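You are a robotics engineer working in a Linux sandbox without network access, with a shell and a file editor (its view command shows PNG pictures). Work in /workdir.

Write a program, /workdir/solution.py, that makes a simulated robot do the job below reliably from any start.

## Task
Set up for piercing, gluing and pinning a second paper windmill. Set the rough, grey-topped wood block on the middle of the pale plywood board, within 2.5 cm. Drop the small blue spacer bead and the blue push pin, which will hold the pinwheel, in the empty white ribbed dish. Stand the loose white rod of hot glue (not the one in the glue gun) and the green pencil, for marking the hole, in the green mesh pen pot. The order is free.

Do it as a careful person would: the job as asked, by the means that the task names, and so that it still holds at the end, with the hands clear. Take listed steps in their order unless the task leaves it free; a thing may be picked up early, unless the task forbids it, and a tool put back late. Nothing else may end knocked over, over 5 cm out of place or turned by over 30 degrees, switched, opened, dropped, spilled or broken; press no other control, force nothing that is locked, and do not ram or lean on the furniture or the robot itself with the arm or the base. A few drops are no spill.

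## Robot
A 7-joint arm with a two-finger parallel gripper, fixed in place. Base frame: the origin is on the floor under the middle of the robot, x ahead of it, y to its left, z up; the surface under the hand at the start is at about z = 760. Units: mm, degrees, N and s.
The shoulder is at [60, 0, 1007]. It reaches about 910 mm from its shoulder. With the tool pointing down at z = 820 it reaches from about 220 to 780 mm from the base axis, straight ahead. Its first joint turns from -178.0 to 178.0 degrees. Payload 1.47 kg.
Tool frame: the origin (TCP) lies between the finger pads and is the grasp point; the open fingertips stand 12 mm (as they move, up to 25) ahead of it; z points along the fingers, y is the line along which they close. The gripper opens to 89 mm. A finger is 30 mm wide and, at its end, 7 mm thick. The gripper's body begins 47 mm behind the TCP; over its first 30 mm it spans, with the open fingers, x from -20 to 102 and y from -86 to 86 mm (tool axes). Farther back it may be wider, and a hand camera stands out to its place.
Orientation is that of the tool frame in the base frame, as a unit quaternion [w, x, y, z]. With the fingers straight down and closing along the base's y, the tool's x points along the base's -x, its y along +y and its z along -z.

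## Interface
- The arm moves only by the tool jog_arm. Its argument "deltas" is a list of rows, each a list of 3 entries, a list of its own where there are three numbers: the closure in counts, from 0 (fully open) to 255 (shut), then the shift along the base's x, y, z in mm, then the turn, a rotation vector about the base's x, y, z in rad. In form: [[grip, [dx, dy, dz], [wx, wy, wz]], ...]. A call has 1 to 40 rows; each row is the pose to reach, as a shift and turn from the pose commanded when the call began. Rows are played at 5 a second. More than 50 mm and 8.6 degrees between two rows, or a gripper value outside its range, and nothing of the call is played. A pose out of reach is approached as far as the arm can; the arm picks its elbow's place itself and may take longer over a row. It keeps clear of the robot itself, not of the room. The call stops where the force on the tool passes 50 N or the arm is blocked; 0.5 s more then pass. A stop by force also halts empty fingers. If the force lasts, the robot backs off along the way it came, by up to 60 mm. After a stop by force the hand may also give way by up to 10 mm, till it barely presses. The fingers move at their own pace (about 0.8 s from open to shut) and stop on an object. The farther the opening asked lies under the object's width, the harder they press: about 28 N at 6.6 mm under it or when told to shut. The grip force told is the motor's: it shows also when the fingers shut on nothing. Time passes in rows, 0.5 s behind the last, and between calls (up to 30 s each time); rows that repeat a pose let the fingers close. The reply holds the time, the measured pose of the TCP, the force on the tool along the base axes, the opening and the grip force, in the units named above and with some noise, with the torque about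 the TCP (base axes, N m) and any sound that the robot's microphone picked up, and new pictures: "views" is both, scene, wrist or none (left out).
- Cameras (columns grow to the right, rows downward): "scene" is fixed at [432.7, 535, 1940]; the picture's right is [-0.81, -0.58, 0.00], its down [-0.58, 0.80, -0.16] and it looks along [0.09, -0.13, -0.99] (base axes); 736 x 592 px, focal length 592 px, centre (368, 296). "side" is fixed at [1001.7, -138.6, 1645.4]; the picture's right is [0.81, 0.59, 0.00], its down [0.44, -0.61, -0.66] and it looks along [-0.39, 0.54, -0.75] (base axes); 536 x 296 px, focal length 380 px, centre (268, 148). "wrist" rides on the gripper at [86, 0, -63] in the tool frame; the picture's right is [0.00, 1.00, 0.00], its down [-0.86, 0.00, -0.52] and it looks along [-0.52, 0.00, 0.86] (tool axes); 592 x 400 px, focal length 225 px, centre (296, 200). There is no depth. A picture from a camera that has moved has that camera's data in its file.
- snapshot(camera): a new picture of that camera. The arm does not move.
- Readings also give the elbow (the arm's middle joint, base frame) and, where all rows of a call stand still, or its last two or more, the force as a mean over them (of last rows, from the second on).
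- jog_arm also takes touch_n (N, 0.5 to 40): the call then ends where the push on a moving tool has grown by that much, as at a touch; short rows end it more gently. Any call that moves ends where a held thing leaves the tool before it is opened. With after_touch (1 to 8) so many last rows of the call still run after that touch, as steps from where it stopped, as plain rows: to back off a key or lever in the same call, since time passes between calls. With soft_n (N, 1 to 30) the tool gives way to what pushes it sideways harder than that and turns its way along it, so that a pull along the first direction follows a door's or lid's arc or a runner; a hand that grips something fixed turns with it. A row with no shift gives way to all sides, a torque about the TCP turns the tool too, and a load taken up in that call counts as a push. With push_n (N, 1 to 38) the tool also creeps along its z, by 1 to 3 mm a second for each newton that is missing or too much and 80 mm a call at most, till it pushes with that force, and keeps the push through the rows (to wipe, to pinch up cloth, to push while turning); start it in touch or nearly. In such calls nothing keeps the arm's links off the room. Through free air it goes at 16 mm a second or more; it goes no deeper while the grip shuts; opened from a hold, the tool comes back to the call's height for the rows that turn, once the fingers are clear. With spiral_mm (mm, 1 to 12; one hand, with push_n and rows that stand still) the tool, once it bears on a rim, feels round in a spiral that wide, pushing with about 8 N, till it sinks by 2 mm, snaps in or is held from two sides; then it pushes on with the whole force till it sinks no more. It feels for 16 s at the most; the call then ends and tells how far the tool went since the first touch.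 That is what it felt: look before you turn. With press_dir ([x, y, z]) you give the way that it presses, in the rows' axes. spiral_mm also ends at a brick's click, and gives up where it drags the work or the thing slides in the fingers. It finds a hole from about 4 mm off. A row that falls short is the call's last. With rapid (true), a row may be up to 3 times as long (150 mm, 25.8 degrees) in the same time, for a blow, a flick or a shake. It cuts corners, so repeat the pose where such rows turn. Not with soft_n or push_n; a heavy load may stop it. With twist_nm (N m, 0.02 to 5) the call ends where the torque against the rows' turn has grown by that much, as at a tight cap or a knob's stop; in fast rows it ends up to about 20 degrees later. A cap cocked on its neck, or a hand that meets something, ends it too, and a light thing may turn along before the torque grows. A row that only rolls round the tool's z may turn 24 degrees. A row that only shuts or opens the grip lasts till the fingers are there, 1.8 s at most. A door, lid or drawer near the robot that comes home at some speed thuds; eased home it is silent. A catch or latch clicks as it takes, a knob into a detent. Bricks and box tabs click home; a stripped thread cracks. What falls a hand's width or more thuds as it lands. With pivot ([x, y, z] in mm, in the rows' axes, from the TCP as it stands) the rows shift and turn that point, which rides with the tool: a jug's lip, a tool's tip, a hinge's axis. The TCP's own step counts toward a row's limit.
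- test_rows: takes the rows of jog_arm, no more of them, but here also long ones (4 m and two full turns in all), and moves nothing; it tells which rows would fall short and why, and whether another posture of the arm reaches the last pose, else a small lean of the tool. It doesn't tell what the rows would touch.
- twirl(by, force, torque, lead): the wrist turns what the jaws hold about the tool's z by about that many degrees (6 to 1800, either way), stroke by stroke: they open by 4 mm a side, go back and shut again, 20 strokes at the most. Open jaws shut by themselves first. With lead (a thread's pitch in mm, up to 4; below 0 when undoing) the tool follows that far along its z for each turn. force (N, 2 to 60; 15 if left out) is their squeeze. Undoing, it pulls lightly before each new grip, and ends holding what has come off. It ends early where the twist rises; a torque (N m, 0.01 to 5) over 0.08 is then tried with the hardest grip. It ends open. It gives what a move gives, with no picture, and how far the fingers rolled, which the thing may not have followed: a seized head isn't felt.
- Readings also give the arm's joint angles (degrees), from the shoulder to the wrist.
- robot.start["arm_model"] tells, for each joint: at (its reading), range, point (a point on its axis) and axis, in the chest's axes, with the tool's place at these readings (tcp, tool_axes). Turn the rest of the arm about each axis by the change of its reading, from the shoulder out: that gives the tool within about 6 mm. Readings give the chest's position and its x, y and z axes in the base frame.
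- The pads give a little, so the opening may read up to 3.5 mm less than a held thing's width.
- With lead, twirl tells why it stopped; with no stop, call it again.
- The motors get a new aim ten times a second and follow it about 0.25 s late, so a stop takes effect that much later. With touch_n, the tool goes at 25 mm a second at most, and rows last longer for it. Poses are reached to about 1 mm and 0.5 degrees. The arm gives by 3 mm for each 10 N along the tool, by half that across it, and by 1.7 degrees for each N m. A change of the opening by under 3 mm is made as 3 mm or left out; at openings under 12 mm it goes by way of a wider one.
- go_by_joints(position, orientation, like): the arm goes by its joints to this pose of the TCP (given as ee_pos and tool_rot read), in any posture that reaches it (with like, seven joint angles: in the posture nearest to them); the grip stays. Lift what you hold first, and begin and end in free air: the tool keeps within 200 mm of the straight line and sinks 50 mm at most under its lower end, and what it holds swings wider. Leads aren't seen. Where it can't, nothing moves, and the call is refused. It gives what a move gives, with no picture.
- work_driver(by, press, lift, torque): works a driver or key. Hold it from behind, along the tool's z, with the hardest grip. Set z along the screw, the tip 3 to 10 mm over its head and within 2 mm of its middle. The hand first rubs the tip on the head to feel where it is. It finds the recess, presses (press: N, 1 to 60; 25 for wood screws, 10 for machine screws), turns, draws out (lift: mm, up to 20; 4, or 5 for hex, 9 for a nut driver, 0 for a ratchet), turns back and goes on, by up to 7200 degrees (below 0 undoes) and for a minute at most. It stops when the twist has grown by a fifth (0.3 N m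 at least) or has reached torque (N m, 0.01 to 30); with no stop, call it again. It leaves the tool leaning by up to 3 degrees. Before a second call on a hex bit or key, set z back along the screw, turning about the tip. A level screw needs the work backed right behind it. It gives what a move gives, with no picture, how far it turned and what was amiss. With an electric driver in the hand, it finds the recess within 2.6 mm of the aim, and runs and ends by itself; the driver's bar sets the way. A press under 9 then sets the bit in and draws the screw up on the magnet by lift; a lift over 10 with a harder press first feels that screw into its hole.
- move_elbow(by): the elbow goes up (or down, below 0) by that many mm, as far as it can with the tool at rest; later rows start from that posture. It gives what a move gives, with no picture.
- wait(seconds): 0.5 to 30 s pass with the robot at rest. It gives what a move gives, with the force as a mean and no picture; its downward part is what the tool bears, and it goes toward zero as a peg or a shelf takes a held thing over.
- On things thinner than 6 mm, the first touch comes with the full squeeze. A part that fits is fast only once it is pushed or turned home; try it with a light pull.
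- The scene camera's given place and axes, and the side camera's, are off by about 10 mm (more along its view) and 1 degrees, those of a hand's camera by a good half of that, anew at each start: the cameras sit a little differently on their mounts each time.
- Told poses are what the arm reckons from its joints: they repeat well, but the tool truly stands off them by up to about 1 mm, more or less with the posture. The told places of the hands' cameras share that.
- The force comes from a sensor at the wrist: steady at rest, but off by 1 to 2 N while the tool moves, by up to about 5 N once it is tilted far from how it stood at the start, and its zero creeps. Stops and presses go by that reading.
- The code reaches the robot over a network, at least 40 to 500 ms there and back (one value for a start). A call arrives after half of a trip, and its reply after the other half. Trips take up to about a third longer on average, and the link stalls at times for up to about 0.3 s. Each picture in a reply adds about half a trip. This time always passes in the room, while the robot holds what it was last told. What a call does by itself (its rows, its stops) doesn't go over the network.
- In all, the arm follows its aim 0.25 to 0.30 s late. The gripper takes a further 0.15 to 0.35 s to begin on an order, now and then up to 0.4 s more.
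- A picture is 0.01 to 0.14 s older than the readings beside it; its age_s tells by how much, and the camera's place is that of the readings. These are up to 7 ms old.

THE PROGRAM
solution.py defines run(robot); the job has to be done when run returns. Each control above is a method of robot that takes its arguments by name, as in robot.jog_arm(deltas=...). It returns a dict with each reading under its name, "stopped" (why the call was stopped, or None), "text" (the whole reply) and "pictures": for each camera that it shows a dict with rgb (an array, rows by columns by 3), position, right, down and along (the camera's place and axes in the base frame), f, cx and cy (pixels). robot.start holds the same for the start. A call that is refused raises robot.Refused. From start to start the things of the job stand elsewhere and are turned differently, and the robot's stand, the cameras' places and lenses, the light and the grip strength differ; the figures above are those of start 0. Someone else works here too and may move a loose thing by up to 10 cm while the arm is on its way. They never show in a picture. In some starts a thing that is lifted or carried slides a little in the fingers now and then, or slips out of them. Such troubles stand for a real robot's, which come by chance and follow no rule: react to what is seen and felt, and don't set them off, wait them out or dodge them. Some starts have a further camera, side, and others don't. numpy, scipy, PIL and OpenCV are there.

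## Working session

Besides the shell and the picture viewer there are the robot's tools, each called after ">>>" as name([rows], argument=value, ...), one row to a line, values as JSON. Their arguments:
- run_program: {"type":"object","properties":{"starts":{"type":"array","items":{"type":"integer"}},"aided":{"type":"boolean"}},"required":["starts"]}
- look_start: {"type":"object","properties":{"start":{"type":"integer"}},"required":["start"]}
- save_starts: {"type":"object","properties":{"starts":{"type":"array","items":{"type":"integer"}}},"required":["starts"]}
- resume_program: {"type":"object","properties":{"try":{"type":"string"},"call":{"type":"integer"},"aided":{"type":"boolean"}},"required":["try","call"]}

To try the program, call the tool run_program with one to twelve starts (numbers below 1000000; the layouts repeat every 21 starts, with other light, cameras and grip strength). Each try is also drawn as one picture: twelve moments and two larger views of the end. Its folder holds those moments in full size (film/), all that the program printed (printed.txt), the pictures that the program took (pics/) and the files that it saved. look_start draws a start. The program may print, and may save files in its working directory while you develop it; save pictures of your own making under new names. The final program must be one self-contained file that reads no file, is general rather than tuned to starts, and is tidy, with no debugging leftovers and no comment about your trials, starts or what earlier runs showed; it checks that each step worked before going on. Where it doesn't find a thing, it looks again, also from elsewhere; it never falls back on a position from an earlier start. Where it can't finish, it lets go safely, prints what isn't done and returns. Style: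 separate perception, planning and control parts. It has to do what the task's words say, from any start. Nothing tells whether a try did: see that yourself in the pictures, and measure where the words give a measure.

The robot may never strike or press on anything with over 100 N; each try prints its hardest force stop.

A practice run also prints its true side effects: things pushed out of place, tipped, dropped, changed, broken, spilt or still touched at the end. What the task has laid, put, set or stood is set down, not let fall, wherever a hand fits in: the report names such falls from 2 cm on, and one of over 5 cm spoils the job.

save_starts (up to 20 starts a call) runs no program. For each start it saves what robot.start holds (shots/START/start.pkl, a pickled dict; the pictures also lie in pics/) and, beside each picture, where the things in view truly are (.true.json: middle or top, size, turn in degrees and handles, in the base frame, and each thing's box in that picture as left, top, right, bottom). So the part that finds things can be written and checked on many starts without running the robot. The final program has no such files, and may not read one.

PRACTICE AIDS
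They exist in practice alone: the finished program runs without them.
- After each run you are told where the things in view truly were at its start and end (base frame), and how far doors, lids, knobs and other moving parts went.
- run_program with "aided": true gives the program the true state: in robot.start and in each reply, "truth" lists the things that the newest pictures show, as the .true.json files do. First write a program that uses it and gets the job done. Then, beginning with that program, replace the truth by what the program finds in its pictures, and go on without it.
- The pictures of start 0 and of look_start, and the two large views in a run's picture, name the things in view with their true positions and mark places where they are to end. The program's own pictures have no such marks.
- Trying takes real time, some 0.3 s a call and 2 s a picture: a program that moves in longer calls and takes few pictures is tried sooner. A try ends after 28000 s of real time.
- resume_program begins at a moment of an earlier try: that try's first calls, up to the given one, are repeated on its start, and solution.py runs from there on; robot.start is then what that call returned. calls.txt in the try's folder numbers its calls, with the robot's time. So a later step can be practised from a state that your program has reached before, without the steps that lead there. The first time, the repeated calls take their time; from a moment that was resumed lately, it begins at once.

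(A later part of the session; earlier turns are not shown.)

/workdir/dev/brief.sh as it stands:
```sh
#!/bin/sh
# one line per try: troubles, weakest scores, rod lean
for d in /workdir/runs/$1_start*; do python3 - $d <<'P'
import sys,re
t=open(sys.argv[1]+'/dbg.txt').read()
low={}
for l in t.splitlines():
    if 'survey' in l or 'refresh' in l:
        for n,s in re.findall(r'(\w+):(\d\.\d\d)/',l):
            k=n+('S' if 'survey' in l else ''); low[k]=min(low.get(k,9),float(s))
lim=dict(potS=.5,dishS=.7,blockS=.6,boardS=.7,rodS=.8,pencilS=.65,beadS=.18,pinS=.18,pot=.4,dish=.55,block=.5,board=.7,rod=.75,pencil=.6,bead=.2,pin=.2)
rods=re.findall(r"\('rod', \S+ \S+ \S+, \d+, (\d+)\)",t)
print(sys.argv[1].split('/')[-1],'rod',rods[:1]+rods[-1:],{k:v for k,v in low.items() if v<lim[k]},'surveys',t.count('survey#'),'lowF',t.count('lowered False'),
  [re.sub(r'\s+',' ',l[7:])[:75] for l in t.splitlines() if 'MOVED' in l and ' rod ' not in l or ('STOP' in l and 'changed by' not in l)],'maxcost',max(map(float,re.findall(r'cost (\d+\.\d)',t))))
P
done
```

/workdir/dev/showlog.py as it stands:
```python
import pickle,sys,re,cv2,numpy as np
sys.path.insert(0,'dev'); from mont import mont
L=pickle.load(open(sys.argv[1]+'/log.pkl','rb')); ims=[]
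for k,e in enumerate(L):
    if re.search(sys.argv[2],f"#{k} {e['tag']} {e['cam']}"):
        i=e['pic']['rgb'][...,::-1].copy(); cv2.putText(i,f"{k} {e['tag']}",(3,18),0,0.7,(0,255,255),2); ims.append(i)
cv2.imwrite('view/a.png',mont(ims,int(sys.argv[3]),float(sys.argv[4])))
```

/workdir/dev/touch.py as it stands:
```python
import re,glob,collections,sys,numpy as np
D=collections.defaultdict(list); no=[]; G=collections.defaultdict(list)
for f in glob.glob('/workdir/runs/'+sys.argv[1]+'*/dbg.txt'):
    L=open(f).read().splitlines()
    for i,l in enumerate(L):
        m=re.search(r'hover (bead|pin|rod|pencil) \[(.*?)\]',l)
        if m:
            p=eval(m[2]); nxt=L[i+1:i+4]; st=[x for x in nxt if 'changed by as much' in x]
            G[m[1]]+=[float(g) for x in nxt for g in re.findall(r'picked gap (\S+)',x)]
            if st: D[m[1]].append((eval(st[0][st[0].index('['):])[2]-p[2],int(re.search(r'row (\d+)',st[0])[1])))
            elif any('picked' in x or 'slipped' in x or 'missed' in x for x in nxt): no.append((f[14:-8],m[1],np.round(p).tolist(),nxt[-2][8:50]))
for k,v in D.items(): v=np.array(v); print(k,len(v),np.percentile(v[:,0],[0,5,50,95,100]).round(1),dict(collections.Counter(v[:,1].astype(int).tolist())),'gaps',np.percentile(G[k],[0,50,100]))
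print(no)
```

>>> run_program(starts=[95,101,102,103,105,106,107,108,109,110,111,112], aided=true)

```text
start 95: the program ran to its end; ended at 317 s after 189 calls; force stops 0; side effects: none; picture: runs/026_start95/film.png
truly, at the start (base frame, mm): rough wood block middle [118.0, 671.0, 782.0], turned -45.0 degrees; plywood base board middle [377.0, 612.0, 764.0], turned -101.0 degrees; paint dish middle [592.0, 277.0, 783.0], turned -38.0 degrees; hot glue refill middle [488.0, 531.0, 763.0], turned -45.0 degrees; pen pot middle [658.0, 113.0, 809.0], turned 17.0 degrees; wooden windmill stand middle [983.0, 743.0, 782.0], turned -45.0 degrees; pencil middle [623.0, 586.0, 764.0], turned -131.0 degrees
truly, at the end (base frame, mm): rough wood block middle [372.0, 613.0, 791.0], turned -101.0 degrees; plywood base board middle [377.0, 612.0, 764.0], turned -101.0 degrees; spacer bead middle [601.0, 285.0, 771.0], turned -68.0 degrees; paint dish middle [592.0, 277.0, 783.0], turned -38.0 degrees; push pin middle [588.0, 286.0, 772.0], turned 155.0 degrees; hot glue refill middle [662.0, 102.0, 810.0], turned 0.0 degrees; pen pot middle [658.0, 113.0, 809.0], turned 17.0 degrees; wooden windmill stand middle [983.0, 743.0, 782.0], turned -45.0 degrees; pencil middle [662.0, 129.0, 837.0], turned 52.0 degrees; bradawl middle [862.0, 301.0, 769.0], turned 133.0 degrees; bamboo stick middle [781.0, 449.0, 762.0], turned 48.0 degrees; bamboo stick middle [812.0, 433.0, 762.0], turned 42.0 degrees; hot glue gun middle [1004.0, 220.0, 810.0], turned -173.0 degrees
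truly, parts that move: glue gun trigger slides from 0 (shut) to 12 (open) mm: -0 at the start, -0 to -0 on the way, -0 at the end; chequered pinwheel hub turns from 0 (shut) to 360 (open) degrees: 0 at the start, 0 to 0 on the way, 0 at the end; glue gun switch slides from 0 (shut) to 8 (open) mm: 0 at the start, 0 to 0 on the way, 0 at the end
block: it slipped out of the fingers
Done: block on the board, bead and pin in the dish, rod and pencil in the pot.

start 101: the program ran to its end; ended at 281 s after 163 calls; force stops 0; side effects: none; picture: runs/026_start101/film.png
truly, at the start (base frame, mm): rough wood block middle [375.0, 547.0, 782.0], turned -45.0 degrees; plywood base board middle [226.0, 661.0, 764.0], turned 175.0 degrees; spacer bead middle [174.0, 487.0, 763.0], turned 97.0 degrees; paint dish middle [607.0, 111.0, 783.0], turned -61.0 degrees; hot glue refill middle [452.0, 495.0, 763.0], turned -45.0 degrees; pen pot middle [721.0, 41.0, 809.0], turned -68.0 degrees; wooden windmill stand middle [947.0, 707.0, 782.0], turned -45.0 degrees; pencil middle [588.0, 393.0, 764.0], turned 94.0 degrees
truly, at the end (base frame, mm): rough wood block middle [230.0, 660.0, 791.0], turned -5.0 degrees; plywood base board middle [226.0, 661.0, 764.0], turned 175.0 degrees; spacer bead middle [610.0, 122.0, 771.0], turned 97.0 degrees; paint dish middle [607.0, 111.0, 783.0], turned -61.0 degrees; push pin middle [616.0, 106.0, 772.0], turned 124.0 degrees; hot glue refill middle [724.0, 30.0, 811.0], turned 2.0 degrees; pen pot middle [720.0, 41.0, 809.0], turned -68.0 degrees; wooden windmill stand middle [947.0, 707.0, 782.0], turned -45.0 degrees; pencil middle [737.0, 40.0, 835.0], turned 157.0 degrees; bradawl middle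 [827.0, 266.0, 769.0], turned 133.0 degrees; glue gun switch middle [993.0, 188.0, 862.0], slid to 0.0 (shut 0.0, open 8.0); hot glue gun middle [968.0, 185.0, 810.0], turned -173.0 degrees; glue gun trigger middle [975.0, 186.0, 799.0], slid to -0.0 (shut 0.0, open 12.0); bamboo stick middle [776.0, 398.0, 762.0], turned 42.0 degrees; bamboo stick middle [746.0, 414.0, 762.0], turned 48.0 degrees
truly, parts that move: chequered pinwheel hub turns from 0 (shut) to 360 (open) degrees: 0 at the start, 0 to 0 on the way, 0 at the end; glue gun trigger slides from 0 (shut) to 12 (open) mm: -0 at the start, -0 to -0 on the way, -0 at the end; glue gun switch slides from 0 (shut) to 8 (open) mm: 0 at the start, 0 to 0 on the way, 0 at the end
Done: block on the board, bead and pin in the dish, rod and pencil in the pot.

start 102: the program ran to its end; ended at 295 s after 190 calls; force stops 0; side effects: none; picture: runs/026_start102/film.png
truly, at the start (base frame, mm): rough wood block middle [150.0, 735.0, 782.0], turned -45.0 degrees; plywood base board middle [258.0, 503.0, 764.0], turned 64.0 degrees; paint dish middle [516.0, 194.0, 783.0], turned -60.0 degrees; hot glue refill middle [417.0, 530.0, 763.0], turned -45.0 degrees; pen pot middle [704.0, 137.0, 809.0], turned 177.0 degrees; wooden windmill stand middle [912.0, 743.0, 782.0], turned -45.0 degrees; pencil middle [520.0, 540.0, 764.0], turned -162.0 degrees
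truly, at the end (base frame, mm): rough wood block middle [259.0, 496.0, 791.0], turned -116.0 degrees; plywood base board middle [258.0, 503.0, 764.0], turned 64.0 degrees; spacer bead middle [523.0, 199.0, 771.0], turned -67.0 degrees; paint dish middle [516.0, 194.0, 783.0], turned -60.0 degrees; push pin middle [514.0, 202.0, 773.0], turned 115.0 degrees; hot glue refill middle [703.0, 149.0, 811.0], turned -179.0 degrees; pen pot middle [703.0, 137.0, 809.0], turned 177.0 degrees; wooden windmill stand middle [912.0, 743.0, 782.0], turned -45.0 degrees; pencil middle [715.0, 147.0, 836.0], turned 51.0 degrees; bradawl middle [791.0, 301.0, 769.0], turned 133.0 degrees; hot glue gun middle [933.0, 220.0, 810.0], turned -173.0 degrees; glue gun trigger middle [939.0, 221.0, 799.0], slid to -0.0 (shut 0.0, open 12.0); bamboo stick middle [741.0, 433.0, 762.0], turned 42.0 degrees; bamboo stick middle [710.0, 449.0, 762.0], turned 48.0 degrees
truly, parts that move: glue gun trigger slides from 0 (shut) to 12 (open) mm: -0 at the start, -0 to -0 on the way, -0 at the end; chequered pinwheel hub turns from 0 (shut) to 360 (open) degrees: 0 at the start, 0 to 0 on the way, 0 at the end; glue gun switch slides from 0 (shut) to 8 (open) mm: 0 at the start, 0 to 0 on the way, 0 at the end
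pencil: it slipped out of the fingers
Done: block on the board, bead and pin in the dish, rod and pencil in the pot.

start 103: the program ran to its end; ended at 294 s after 187 calls; force stops 0; side effects: none; picture: runs/026_start103/film.png
truly, at the start (base frame, mm): rough wood block middle [254.0, 491.0, 782.0], turned -45.0 degrees; plywood base board middle [578.0, 408.0, 764.0], turned 138.0 degrees; paint dish middle [498.0, 263.0, 783.0], turned 168.0 degrees; push pin middle [466.0, 367.0, 764.0], turned -45.0 degrees; hot glue refill middle [488.0, 531.0, 763.0], turned -45.0 degrees; pen pot middle [790.0, 58.0, 809.0], turned -145.0 degrees; wooden windmill stand middle [983.0, 743.0, 782.0], turned -45.0 degrees; pencil middle [720.0, 298.0, 764.0], turned -144.0 degrees
truly, at the end (base frame, mm): rough wood block middle [584.0, 406.0, 791.0], turned -43.0 degrees; plywood base board middle [578.0, 408.0, 764.0], turned 138.0 degrees; paint dish middle [498.0, 263.0, 783.0], turned 168.0 degrees; hot glue refill middle [797.0, 48.0, 811.0], turned 23.0 degrees; pen pot middle [790.0, 58.0, 809.0], turned -145.0 degrees; wooden windmill stand middle [983.0, 743.0, 782.0], turned -45.0 degrees; pencil middle [802.0, 68.0, 836.0], turned 34.0 degrees; hot glue gun middle [1004.0, 220.0, 810.0], turned -173.0 degrees; bradawl middle [862.0, 301.0, 769.0], turned 133.0 degrees; glue gun trigger middle [1010.0, 221.0, 799.0], slid to -0.0 (shut 0.0, open 12.0); bamboo stick middle [812.0, 433.0, 762.0], turned 42.0 degrees
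truly, parts that move: glue gun trigger slides from 0 (shut) to 12 (open) mm: -0 at the start, -0 to -0 on the way, -0 at the end; glue gun switch slides from 0 (shut) to 8 (open) mm: 0 at the start, 0 to 0 on the way, 0 at the end
block: it slipped out of the fingers
Done: block on the board, bead and pin in the dish, rod and pencil in the pot.

start 105: the program ran to its end; ended at 273 s after 157 calls; force stops 0; side effects: none; picture: runs/026_start105/film.png
truly, at the start (base frame, mm): rough wood block middle [252.0, 466.0, 782.0], turned -45.0 degrees; plywood base board middle [417.0, 625.0, 764.0], turned -87.0 degrees; spacer bead middle [343.0, 492.0, 763.0], turned -55.0 degrees; paint dish middle [565.0, 472.0, 783.0], turned -87.0 degrees; push pin middle [430.0, 331.0, 764.0], turned -45.0 degrees; hot glue refill middle [452.0, 495.0, 763.0], turned -45.0 degrees; pen pot middle [612.0, 130.0, 809.0], turned -156.0 degrees; wooden windmill stand middle [947.0, 707.0, 782.0], turned -45.0 degrees; pencil middle [670.0, 200.0, 764.0], turned 141.0 degrees
truly, at the end (base frame, mm): rough wood block middle [416.0, 624.0, 791.0], turned -87.0 degrees; plywood base board middle [417.0, 625.0, 764.0], turned -87.0 degrees; paint dish middle [565.0, 472.0, 783.0], turned -87.0 degrees; push pin middle [586.0, 481.0, 773.0], turned -60.0 degrees; hot glue refill middle [611.0, 116.0, 811.0], turned -17.0 degrees; pen pot middle [612.0, 130.0, 809.0], turned -156.0 degrees; wooden windmill stand middle [947.0, 707.0, 782.0], turned -45.0 degrees; pencil middle [599.0, 141.0, 836.0], turned 149.0 degrees; bradawl middle [827.0, 266.0, 769.0], turned 133.0 degrees; bamboo stick middle [746.0, 414.0, 762.0], turned 48.0 degrees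; bamboo stick middle [776.0, 398.0, 762.0], turned 42.0 degrees; hot glue gun middle [968.0, 185.0, 810.0], turned -173.0 degrees
truly, parts that move: chequered pinwheel hub turns from 0 (shut) to 360 (open) degrees: 0 at the start, 0 to 0 on the way, 0 at the end
Done: block on the board, bead and pin in the dish, rod and pencil in the pot.

start 106: the program ran to its end; ended at 425 s after 253 calls; force stops 0; side effects: none; picture: runs/026_start106/film.png
truly, at the start (base frame, mm): rough wood block middle [178.0, 663.0, 782.0], turned -45.0 degrees; plywood base board middle [404.0, 609.0, 764.0], turned -27.0 degrees; spacer bead middle [374.0, 489.0, 763.0], turned -57.0 degrees; paint dish middle [585.0, 429.0, 783.0], turned 177.0 degrees; push pin middle [430.0, 331.0, 764.0], turned -45.0 degrees; hot glue refill middle [453.0, 495.0, 763.0], turned -45.0 degrees; pen pot middle [735.0, 98.0, 809.0], turned -69.0 degrees; wooden windmill stand middle [948.0, 707.0, 782.0], turned -45.0 degrees; pencil middle [644.0, 194.0, 764.0], turned 57.0 degrees
truly, at the end (base frame, mm): rough wood block middle [403.0, 607.0, 791.0], turned -27.0 degrees; plywood base board middle [404.0, 609.0, 764.0], turned -27.0 degrees; spacer bead middle [590.0, 434.0, 771.0], turned -57.0 degrees; paint dish middle [585.0, 429.0, 783.0], turned 177.0 degrees; push pin middle [584.0, 427.0, 774.0], turned -55.0 degrees; hot glue refill middle [733.0, 100.0, 803.0], turned 163.0 degrees; pen pot middle [735.0, 99.0, 809.0], turned -68.0 degrees; wooden windmill stand middle [948.0, 707.0, 782.0], turned -45.0 degrees; pencil middle [741.0, 81.0, 837.0], turned -37.0 degrees; bradawl middle [827.0, 265.0, 769.0], turned 133.0 degrees; hot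 glue gun middle [968.0, 185.0, 810.0], turned -173.0 degrees; bamboo stick middle [776.0, 397.0, 762.0], turned 42.0 degrees; bamboo stick middle [746.0, 414.0, 762.0], turned 48.0 degrees
truly, parts that move: chequered pinwheel hub turns from 0 (shut) to 360 (open) degrees: 0 at the start, 0 to 0 on the way, 0 at the end; glue gun switch slides from 0 (shut) to 8 (open) mm: 0 at the start, 0 to 0 on the way, 0 at the end; glue gun trigger slides from 0 (shut) to 12 (open) mm: -0 at the start, -0 to -0 on the way, -0 at the end
pencil: the pencil is not where it was
pencil: no clear way there
Done: block on the board, bead and pin in the dish, rod and pencil in the pot.

start 107: the program ran to its end; ended at 362 s after 199 calls; force stops 0; side effects: none; picture: runs/026_start107/film.png
truly, at the start (base frame, mm): rough wood block middle [140.0, 675.0, 782.0], turned -45.0 degrees; plywood base board middle [499.0, 648.0, 764.0], turned -166.0 degrees; paint dish middle [585.0, 301.0, 783.0], turned 41.0 degrees; hot glue refill middle [523.0, 495.0, 763.0], turned -45.0 degrees; pen pot middle [759.0, 64.0, 809.0], turned 12.0 degrees; wooden windmill stand middle [1026.0, 719.0, 782.0], turned 41.0 degrees; pencil middle [596.0, 478.0, 764.0], turned 61.0 degrees
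truly, at the end (base frame, mm): rough wood block middle [493.0, 640.0, 791.0], turned -152.0 degrees; plywood base board middle [499.0, 648.0, 764.0], turned -166.0 degrees; spacer bead middle [576.0, 290.0, 771.0], turned 59.0 degrees; paint dish middle [585.0, 301.0, 783.0], turned 41.0 degrees; push pin middle [601.0, 321.0, 773.0], turned -54.0 degrees; hot glue refill middle [763.0, 77.0, 811.0], turned 162.0 degrees; pen pot middle [759.0, 64.0, 809.0], turned 12.0 degrees; wooden windmill stand middle [1026.0, 719.0, 782.0], turned 41.0 degrees; pencil middle [776.0, 65.0, 835.0], turned -158.0 degrees; bradawl middle [897.0, 266.0, 769.0], turned 133.0 degrees; hot glue gun middle [1039.0, 185.0, 810.0], turned -173.0 degrees; glue gun trigger middle [1046.0, 186.0, 799.0], slid to -0.0 (shut 0.0, open 12.0); bamboo stick middle [847.0, 398.0, 762.0], turned 42.0 degrees; bamboo stick middle [817.0, 414.0, 762.0], turned 48.0 degrees
truly, parts that move: chequered pinwheel hub turns from 0 (shut) to 360 (open) degrees: 0 at the start, 0 to 0 on the way, 0 at the end; glue gun trigger slides from 0 (shut) to 12 (open) mm: -0 at the start, -0 to -0 on the way, -0 at the end; glue gun switch slides from 0 (shut) to 8 (open) mm: 0 at the start, 0 to 0 on the way, 0 at the end
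block: it slipped out of the fingers
Done: block on the board, bead and pin in the dish, rod and pencil in the pot.

start 108: the program ran to its end; ended at 269 s after 162 calls; force stops 0; side effects: none; picture: runs/026_start108/film.png
truly, at the start (base frame, mm): rough wood block middle [213.0, 765.0, 782.0], turned -45.0 degrees; plywood base board middle [338.0, 606.0, 764.0], turned -125.0 degrees; spacer bead middle [540.0, 429.0, 763.0], turned 27.0 degrees; paint dish middle [498.0, 296.0, 783.0], turned -33.0 degrees; push pin middle [395.0, 367.0, 764.0], turned -45.0 degrees; hot glue refill middle [417.0, 530.0, 763.0], turned -45.0 degrees; pen pot middle [595.0, 171.0, 809.0], turned -6.0 degrees; wooden windmill stand middle [912.0, 743.0, 782.0], turned -45.0 degrees; pencil middle [302.0, 396.0, 764.0], turned 14.0 degrees
truly, at the end (base frame, mm): rough wood block middle [337.0, 607.0, 791.0], turned -125.0 degrees; plywood base board middle [338.0, 607.0, 764.0], turned -125.0 degrees; spacer bead middle [504.0, 301.0, 771.0], turned 8.0 degrees; paint dish middle [498.0, 296.0, 783.0], turned -33.0 degrees; push pin middle [498.0, 297.0, 774.0], turned -54.0 degrees; hot glue refill middle [584.0, 177.0, 811.0], turned -138.0 degrees; pen pot middle [595.0, 171.0, 809.0], turned -6.0 degrees; wooden windmill stand middle [912.0, 743.0, 782.0], turned -45.0 degrees; pencil middle [590.0, 156.0, 835.0], turned 56.0 degrees; bradawl middle [791.0, 301.0, 769.0], turned 133.0 degrees; bamboo stick middle [710.0, 449.0, 762.0], turned 48.0 degrees; bamboo stick middle [741.0, 433.0, 762.0], turned 42.0 degrees; glue gun switch middle [958.0, 223.0, 862.0], slid to 0.0 (shut 0.0, open 8.0); hot glue gun middle [933.0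, 220.0, 810.0], turned -173.0 degrees; glue gun trigger middle [939.0, 221.0, 799.0], slid to -0.0 (shut 0.0, open 12.0)
truly, parts that move: glue gun trigger slides from 0 (shut) to 12 (open) mm: -0 at the start, -0 to -0 on the way, -0 at the end; chequered pinwheel hub turns from 0 (shut) to 360 (open) degrees: 0 at the start, 0 to 0 on the way, 0 at the end; glue gun switch slides from 0 (shut) to 8 (open) mm: 0 at the start, 0 to 0 on the way, 0 at the end
Done: block on the board, bead and pin in the dish, rod and pencil in the pot.

start 109: the program ran to its end; ended at 269 s after 164 calls; force stops 0; side effects: none; picture: runs/026_start109/film.png
truly, at the start (base frame, mm): rough wood block middle [10.0, 674.0, 782.0], turned -45.0 degrees; plywood base board middle [233.0, 624.0, 764.0], turned -135.0 degrees; paint dish middle [627.0, 233.0, 783.0], turned 111.0 degrees; hot glue refill middle [417.0, 460.0, 763.0], turned -45.0 degrees; pen pot middle [723.0, 98.0, 809.0], turned 156.0 degrees; wooden windmill stand middle [912.0, 672.0, 782.0], turned -45.0 degrees; pencil middle [503.0, 388.0, 764.0], turned 107.0 degrees
truly, at the end (base frame, mm): rough wood block middle [232.0, 627.0, 791.0], turned -135.0 degrees; plywood base board middle [233.0, 624.0, 764.0], turned -135.0 degrees; paint dish middle [627.0, 233.0, 783.0], turned 111.0 degrees; hot glue refill middle [726.0, 111.0, 812.0], turned 162.0 degrees; pen pot middle [723.0, 98.0, 809.0], turned 156.0 degrees; wooden windmill stand middle [912.0, 672.0, 782.0], turned -45.0 degrees; pencil middle [735.0, 106.0, 835.0], turned -141.0 degrees; bradawl middle [791.0, 230.0, 769.0], turned 133.0 degrees; hot glue gun middle [933.0, 150.0, 810.0], turned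 -173.0 degrees; glue gun trigger middle [940.0, 150.0, 799.0], slid to -0.0 (shut 0.0, open 12.0); bamboo stick middle [741.0, 362.0, 762.0], turned 42.0 degrees; bamboo stick middle [710.0, 379.0, 762.0], turned 48.0 degrees
truly, parts that move: glue gun trigger slides from 0 (shut) to 12 (open) mm: -0 at the start, -0 to -0 on the way, -0 at the end; chequered pinwheel hub turns from 0 (shut) to 360 (open) degrees: 0 at the start, 0 to 0 on the way, 0 at the end; glue gun switch slides from 0 (shut) to 8 (open) mm: 0 at the start, 0 to 0 on the way, 0 at the end
Done: block on the board, bead and pin in the dish, rod and pencil in the pot.

start 110: the program ran to its end; ended at 235 s after 157 calls; force stops 0; side effects: none; picture: runs/026_start110/film.png
truly, at the start (base frame, mm): rough wood block middle [157.0, 552.0, 782.0], turned -45.0 degrees; plywood base board middle [273.0, 438.0, 764.0], turned -58.0 degrees; spacer bead middle [376.0, 525.0, 763.0], turned 100.0 degrees; paint dish middle [495.0, 211.0, 783.0], turned 124.0 degrees; push pin middle [466.0, 296.0, 764.0], turned -45.0 degrees; hot glue refill middle [488.0, 460.0, 763.0], turned -45.0 degrees; pen pot middle [716.0, 141.0, 809.0], turned 61.0 degrees; wooden windmill stand middle [983.0, 672.0, 782.0], turned -45.0 degrees; pencil middle [723.0, 480.0, 764.0], turned -157.0 degrees
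truly, at the end (base frame, mm): rough wood block middle [276.0, 433.0, 791.0], turned -58.0 degrees; plywood base board middle [274.0, 438.0, 764.0], turned -58.0 degrees; spacer bead middle [499.0, 217.0, 771.0], turned 81.0 degrees; paint dish middle [495.0, 211.0, 783.0], turned 124.0 degrees; push pin middle [483.0, 218.0, 772.0], turned 155.0 degrees; hot glue refill middle [723.0, 130.0, 811.0], turned 20.0 degrees; pen pot middle [716.0, 141.0, 809.0], turned 61.0 degrees; wooden windmill stand middle [983.0, 672.0, 782.0], turned -45.0 degrees; pencil middle [734.0, 143.0, 837.0], turned -19.0 degrees; bradawl middle [862.0, 230.0, 769.0], turned 133.0 degrees; bamboo stick middle [812.0, 362.0, 762.0], turned 42.0 degrees; bamboo stick middle [781.0, 379.0, 762.0], turned 48.0 degrees; hot glue gun middle [1004.0, 150.0, 810.0], turned -173.0 degrees; glue gun trigger middle [1010.0, 151.0, 799.0], slid to -0.0 (shut 0.0, open 12.0)
truly, parts that move: chequered pinwheel hub turns from 0 (shut) to 360 (open) degrees: 0 at the start, 0 to 0 on the way, 0 at the end; glue gun trigger slides from 0 (shut) to 12 (open) mm: -0 at the start, -0 to -0 on the way, -0 at the end; glue gun switch slides from 0 (shut) to 8 (open) mm: 0 at the start, 0 to 0 on the way, 0 at the end
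Done: block on the board, bead and pin in the dish, rod and pencil in the pot.

start 111: the program ran to its end; ended at 245 s after 165 calls; force stops 0; side effects: none; picture: runs/026_start111/film.png
truly, at the start (base frame, mm): rough wood block middle [135.0, 552.0, 782.0], turned -45.0 degrees; plywood base board middle [293.0, 542.0, 764.0], turned 144.0 degrees; spacer bead middle [207.0, 429.0, 763.0], turned -178.0 degrees; paint dish middle [423.0, 191.0, 783.0], turned -23.0 degrees; hot glue refill middle [417.0, 460.0, 763.0], turned -45.0 degrees; pen pot middle [700.0, 26.0, 809.0], turned 126.0 degrees; wooden windmill stand middle [924.0, 707.0, 782.0], turned -134.0 degrees; pencil middle [616.0, 428.0, 764.0], turned -93.0 degrees
truly, at the end (base frame, mm): rough wood block middle [290.0, 545.0, 791.0], turned -36.0 degrees; plywood base board middle [293.0, 543.0, 764.0], turned 144.0 degrees; paint dish middle [423.0, 191.0, 783.0], turned -23.0 degrees; hot glue refill middle [699.0, 38.0, 811.0], turned -179.0 degrees; pen pot middle [700.0, 26.0, 809.0], turned 126.0 degrees; wooden windmill stand middle [924.0, 707.0, 782.0], turned -134.0 degrees; pencil middle [707.0, 40.0, 836.0], turned 64.0 degrees; bradawl middle [791.0, 230.0, 769.0], turned 133.0 degrees; hot glue gun middle [933.0, 150.0, 810.0], turned -173.0 degrees; glue gun trigger middle [940.0, 150.0, 799.0], slid to -0.0 (shut 0.0, open 12.0); bamboo stick middle [741.0, 362.0, 762.0], turned 42.0 degrees; bamboo stick middle [710.0, 379.0, 762.0], turned 48.0 degrees
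truly, parts that move: chequered pinwheel hub turns from 0 (shut) to 360 (open) degrees: 0 at the start, 0 to 0 on the way, 0 at the end; glue gun trigger slides from 0 (shut) to 12 (open) mm: -0 at the start, -0 to -0 on the way, -0 at the end; glue gun switch slides from 0 (shut) to 8 (open) mm: 0 at the start, 0 to 0 on the way, 0 at the end
Done: block on the board, bead and pin in the dish, rod and pencil in the pot.

start 112: the program ran to its end; ended at 336 s after 198 calls; force stops 0; side effects: none; picture: runs/026_start112/film.png
truly, at the start (base frame, mm): rough wood block middle [29.0, 703.0, 782.0], turned -45.0 degrees; plywood base board middle [323.0, 654.0, 764.0], turned -4.0 degrees; spacer bead middle [367.0, 514.0, 763.0], turned -46.0 degrees; paint dish middle [687.0, 151.0, 783.0], turned -83.0 degrees; push pin middle [466.0, 367.0, 764.0], turned -45.0 degrees; hot glue refill middle [488.0, 531.0, 763.0], turned -45.0 degrees; pen pot middle [637.0, 369.0, 809.0], turned -86.0 degrees; wooden windmill stand middle [967.0, 734.0, 782.0], turned 136.0 degrees; pencil middle [404.0, 308.0, 764.0], turned 134.0 degrees
truly, at the end (base frame, mm): rough wood block middle [327.0, 655.0, 791.0], turned 176.0 degrees; plywood base board middle [323.0, 654.0, 764.0], turned -4.0 degrees; spacer bead middle [692.0, 160.0, 771.0], turned -57.0 degrees; paint dish middle [687.0, 151.0, 783.0], turned -83.0 degrees; push pin middle [687.0, 148.0, 773.0], turned -61.0 degrees; hot glue refill middle [646.0, 361.0, 811.0], turned 41.0 degrees; pen pot middle [637.0, 368.0, 809.0], turned -86.0 degrees; wooden windmill stand middle [967.0, 734.0, 782.0], turned 136.0 degrees; pencil middle [642.0, 384.0, 835.0], turned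 -125.0 degrees; bamboo stick middle [781.0, 449.0, 762.0], turned 48.0 degrees; bamboo stick middle [812.0, 433.0, 762.0], turned 42.0 degrees; bradawl middle [862.0, 301.0, 769.0], turned 133.0 degrees
truly, parts that move: glue gun trigger slides from 0 (shut) to 12 (open) mm: -0 at the start, -0 to -0 on the way, -0 at the end; chequered pinwheel hub turns from 0 (shut) to 360 (open) degrees: 0 at the start, 0 to 0 on the way, 0 at the end
block: the block is not where it was
Done: block on the board, bead and pin in the dish, rod and pencil in the pot.
```

```bash
cd /workdir; dev/brief.sh 026; python3 dev/touch.py 026
```

```text
026_start101 rod ['25', '25'] {} surveys 1 lowF 0 [' MOVED bead [609.0, 119.0, 771.0] [610.0, 122.0, 771.0] tilt 0'] maxcost 4.6
026_start102 rod ['24', '24'] {'pinS': 0.17, 'pencil': 0.52} surveys 2 lowF 0 [' STOP stopped in row 4: the held thing left the tool; the commanded pose is'] maxcost 4.6
026_start103 rod ['26', '26'] {'block': 0.44} surveys 2 lowF 0 [' STOP the held thing left the tool; the commanded pose is now the measured ', ' MOVED block [254.0, 491.0, 782.0] [323.0, 485.0, 782.0] tilt 0'] maxcost 4.5
026_start105 rod ['23', '23'] {'boardS': 0.66} surveys 1 lowF 0 [] maxcost 4.5
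026_start106 rod ['26', '43'] {} surveys 3 lowF 2 [' MOVED pencil [644.0, 194.0, 764.0] [702.0, 166.0, 764.0] tilt 54', ' STOP refused [747.4, 90.5, 1020.1] [-1.5, 20.3, 4.0, 98.7, 64.1, 33.0, 25.', ' STOP refused [746.3, 90.2, 1073.3] [-0.6, 17.1, 2.1, 96.1, 59.4, 36.5, 31.', ' STOP refused [743.7, 90.6, 1119.8] [-1.0, 14.2, 2.6, 94.2, 55.4, 37.4, 37.', ' STOP refused [741.7, 90.7, 1170.4] [-1.1, 12.0, 2.7, 90.8, 50.7, 38.9, 43.', ' STOP refused [734.3, 86.2, 1235.4] [0.6, 33.3, 3.8, 36.7, 12.2, 82.8, 2.6]', ' MOVED pencil [742.0, 90.0, 957.0] [570.0, 167.0, 764.0] tilt 68'] maxcost 8.3
026_start107 rod ['24', '24'] {} surveys 2 lowF 0 [' STOP stopped in row 6: the held thing left the tool; the commanded pose is', ' MOVED block [140.0, 675.0, 782.0] [145.0, 679.0, 782.0] tilt 0'] maxcost 4.3
026_start108 rod ['25', '25'] {} surveys 1 lowF 0 [] maxcost 6.2
026_start109 rod ['22', '22'] {'block': 0.48} surveys 1 lowF 0 [] maxcost 4.8
026_start110 rod ['25', '25'] {} surveys 1 lowF 0 [] maxcost 4.4
026_start111 rod ['25', '25'] {'pencilS': 0.63} surveys 1 lowF 0 [] maxcost 4.7
026_start112 rod ['24', '24'] {} surveys 2 lowF 0 [' MOVED block [29.0, 703.0, 782.0] [124.0, 709.0, 782.0] tilt 0'] maxcost 4.4
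026_start95 rod ['26', '26'] {} surveys 2 lowF 0 [' MOVED bead [597.0, 283.0, 771.0] [601.0, 285.0, 771.0] tilt 0', ' STOP the held thing left the tool; the commanded pose is now the measured ', ' MOVED block [118.0, 671.0, 782.0] [226.0, 649.0, 782.0] tilt 0'] maxcost 4.4
bead 12 [-0.9 -0.6  0.1  0.8  0.9] {9: 2, 6: 5, 7: 3, 5: 1, 8: 1} gaps [11.2  11.55 12.  ]
pin 12 [-0.7 -0.5  0.2  0.6  0.9] {7: 2, 6: 9, 8: 1} gaps [8.2 8.4 8.5]
rod 12 [-0.6 -0.5 -0.1  0.6  0.7] {8: 2, 7: 6, 6: 4} gaps [6.7 6.8 6.9]
pencil 14 [-0.8 -0.7  0.1  0.6  0.9] {7: 9, 6: 3, 8: 2} gaps [6.4 7.6 7.8]
[]
```

```bash
cd /workdir; sed -n '/GRASP rod/,$p' runs/026_start106/dbg.txt | cut -c1-210
```

```text
 146.2 GRASP rod [422.1, 466.7, 789.1] az 45 tilt 30 gap 26.0 cost 4.7 4.2s
 154.7   refresh#17 rod:1.00/1.0/1
 154.7   hover rod [423.9, 467.6, 789.1] az 45 tilt 30 gap 26.0 cost 4.7
 160.1   refresh#18 rod:0.91/1.0/1
 164.9   STOP stopped in row 6: the force on the tool changed by as much as was aske [425.0, 467.8, 789.6]
 169.0   picked gap 6.7 z 790.0
 176.6   inhand rod [0.5, -0.1, 0.6] tilt 20 gap 6.7
 176.6   refresh#19 pot:0.50/0.7/2
 176.6   hover pot [732.5, 95.7, 863.9] az -100 tilt 40 gap 15.0 cost 4.1
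 188.1   STOP stopped in row 22: the force on the tool changed by as much as was ask [732.7, 95.5, 858.0]
 189.4   lowered True [0.2, -0.3, -5.9] [-0.2, -0.4, 0.5] gap 6.7
 199.7   refresh#20 pot:0.89/1.0/2
 199.7 inspect#20 pot ['bead', 'block', 'pin', 'rod']  [('rod', [-2.3, -1.4, -0.7], 28, 26)] 
 199.7 GRASP pencil [616.9, 159.3, 789.1] az 57 tilt 30 gap 26.0 cost 3.1 2.7s
 208.5   refresh#21 pencil:0.97/1.0/5
 208.5   hover pencil [619.4, 157.8, 789.1] az 57 tilt 30 gap 26.0 cost 3.1
 214.0   MOVED pencil [644.0, 194.0, 764.0] [702.0, 166.0, 764.0] tilt 54
 214.0 PRINT pencil: the pencil is not where it was
 230.5 survey#26 4 pot:0.73/1.0/5 dish:0.99/1.0/2 block:0.86/1.0/4 pencil:0.98/1.0/6 board:1.00/0.7/2 5s
 230.5 GRASP pencil [729.1, 211.8, 785.0] az -125 tilt 0 gap 26.0 cost 8.3 0.7s
 246.2   refresh#27 pencil:0.73/1.0/6
 246.2   hover pencil [732.0, 211.7, 785.0] az -125 tilt 0 gap 26.0 cost 8.3
 252.4   refresh#28 pencil:0.80/0.8/11
 257.6   STOP stopped in row 7: the force on the tool changed by as much as was aske [733.6, 216.6, 785.5]
 262.0   picked gap 7.0 z 785.9
 274.6   inhand pencil [11.0, 0.5, -0.5] tilt 78 gap 7.0
 274.6   hover pot [744.4, 81.0, 892.8] az 160 tilt 62 gap 15.0 cost 3.1
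 276.9   STOP stopped in row 6: the force on the tool changed by as much as was aske [744.8, 81.1, 996.7]
 278.1   lowered False [0.4, -0.0, 104.4] [1.6, 3.2, 0.9] gap 7.0
 290.1   inhand pencil [10.4, -0.8, -2.3] tilt 78 gap 7.0
 290.1   hover pot [752.7, 94.5, 892.8] az -160 tilt 62 gap 15.0 cost 3.4
 292.7   STOP stopped in row 8: the force on the tool changed by as much as was aske [753.2, 94.9, 993.7]
 294.0   lowered False [0.5, 0.3, 101.3] [0.9, 1.7, 1.2] gap 7.0
 295.4   STOP refused [747.4, 90.5, 1020.1] [-1.5, 20.3, 4.0, 98.7, 64.1, 33.0, 25.4] from [7.1, 20.0, 4.7, 100.4, 104.9, 6.6, 69.5]
 297.9   STOP refused [746.3, 90.2, 1073.3] [-0.6, 17.1, 2.1, 96.1, 59.4, 36.5, 31.9] from [7.0, 16.0, 5.4, 100.9, 99.7, 5.6, 75.4]
 299.3   STOP refused [743.7, 90.6, 1119.8] [-1.0, 14.2, 2.6, 94.2, 55.4, 37.4, 37.3] from [7.2, 12.6, 5.6, 100.7, 93.8, 4.8, 81.9]
 300.8   STOP refused [741.7, 90.7, 1170.4] [-1.1, 12.0, 2.7, 90.8, 50.7, 38.9, 43.4] from [7.5, 9.7, 5.1, 100.2, 86.6, 5.1, 89.4]
 305.8   STOP refused [734.3, 86.2, 1235.4] [0.6, 33.3, 3.8, 36.7, 12.2, 82.8, 2.6] from [-0.2, 11.2, 1.4, 84.5, 44.7, 42.7, 51.2]
 305.8 PRINT pencil: no clear way there
 319.8   STOP stopped in row 12: the force on the tool changed by as much as was ask [603.9, 216.8, 786.1]
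 335.4   MOVED rod [735.0, 110.0, 811.0] [733.0, 100.0, 803.0] tilt 43
 335.4   MOVED pencil [742.0, 90.0, 957.0] [570.0, 167.0, 764.0] tilt 68
 341.6 survey#34 4 pot:0.72/1.0/3 dish:0.99/1.0/2 block:0.87/1.0/4 pencil:0.99/1.0/6 board:1.00/0.7/2 5s
 341.6 GRASP pencil [589.5, 202.2, 789.1] az -124 tilt 30 gap 26.0 cost 4.2 1.4s
 357.9   refresh#35 pencil:0.97/1.0/7
 357.9   hover pencil [591.8, 202.7, 789.1] az -124 tilt 30 gap 26.0 cost 4.2
 363.3   refresh#36 pencil:0.70/1.0/5
 368.2   STOP stopped in row 7: the force on the tool changed by as much as was aske [590.3, 202.1, 789.5]
 372.6   picked gap 6.4 z 789.9
 389.5   inhand pencil [3.8, -1.0, 2.2] tilt 85 gap 6.4
 389.5   refresh#37 pot:0.59/0.7/1
 389.5   hover pot [729.9, 87.5, 884.3] az 140 tilt 34 gap 15.0 cost 2.8
 400.0   STOP stopped in row 11: the force on the tool changed by as much as was ask [730.0, 87.7, 889.6]
 401.2   lowered True [0.1, 0.2, 5.3] [1.1, 1.9, 1.8] gap 6.4
 413.3   refresh#38 pot:0.84/1.0/2
 413.3 inspect#38 pot ['bead', 'block', 'pencil', 'pin', 'rod']  [('rod', [-2.0, 0.5, 1.1], 40, 43), ('pencil', [2.8, 1.0, 2.0], 32, 83)] 
 416.5   refresh#39 dish:1.00/1.0/1
 416.5 inspect#39 dish ['bead', 'block', 'pencil', 'pin', 'rod'] [(189, 3.4)]  
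 419.4   refresh#40 block:0.93/1.0/1
 419.4   refresh#40 board:1.00/0.7/2
 419.4 inspect#40 board ['bead', 'block', 'pencil', 'pin', 'rod']   [-1.0, -2.0, 27.0]
 424.3   refresh#41 pot:0.84/1.0/2
 424.3 inspect#41 pot ['bead', 'block', 'pencil', 'pin', 'rod']  [('rod', [-1.8, 0.3, 1.1], 40, 43), ('pencil', [3.0, 0.8, 2.0], 32, 83)] 
 424.3 PRINT Done: block on the board, bead and pin in the dish, rod and pencil in the pot.
```

```bash
cd /workdir; for r in 014 015 019 023 024 025 026; do dev/brief.sh $r 2>/dev/null | awk '{print $1,$3,$4}' | tr -d "[]'," | awk '$2>30||$3>30'; done; for r in 014 015 019 023 024 025 026; do ls -d runs/${r}_*; done | wc -l; grep -h "hover pot" -B1 runs/02[3-6]*/dbg.txt | grep -A1 "pot:" | grep -o "tilt [0-9]*" | sort | uniq -c; python3 dev/showlog.py runs/024_start85 '^#(19|20) ' 2 1.0
```

```text
014_start36 26 37
014_start41 24 35
015_start50  {}
024_start85 43 43
026_start106 26 43
80
      1 tilt 25
     30 tilt 32
     13 tilt 34
     43 tilt 40
```

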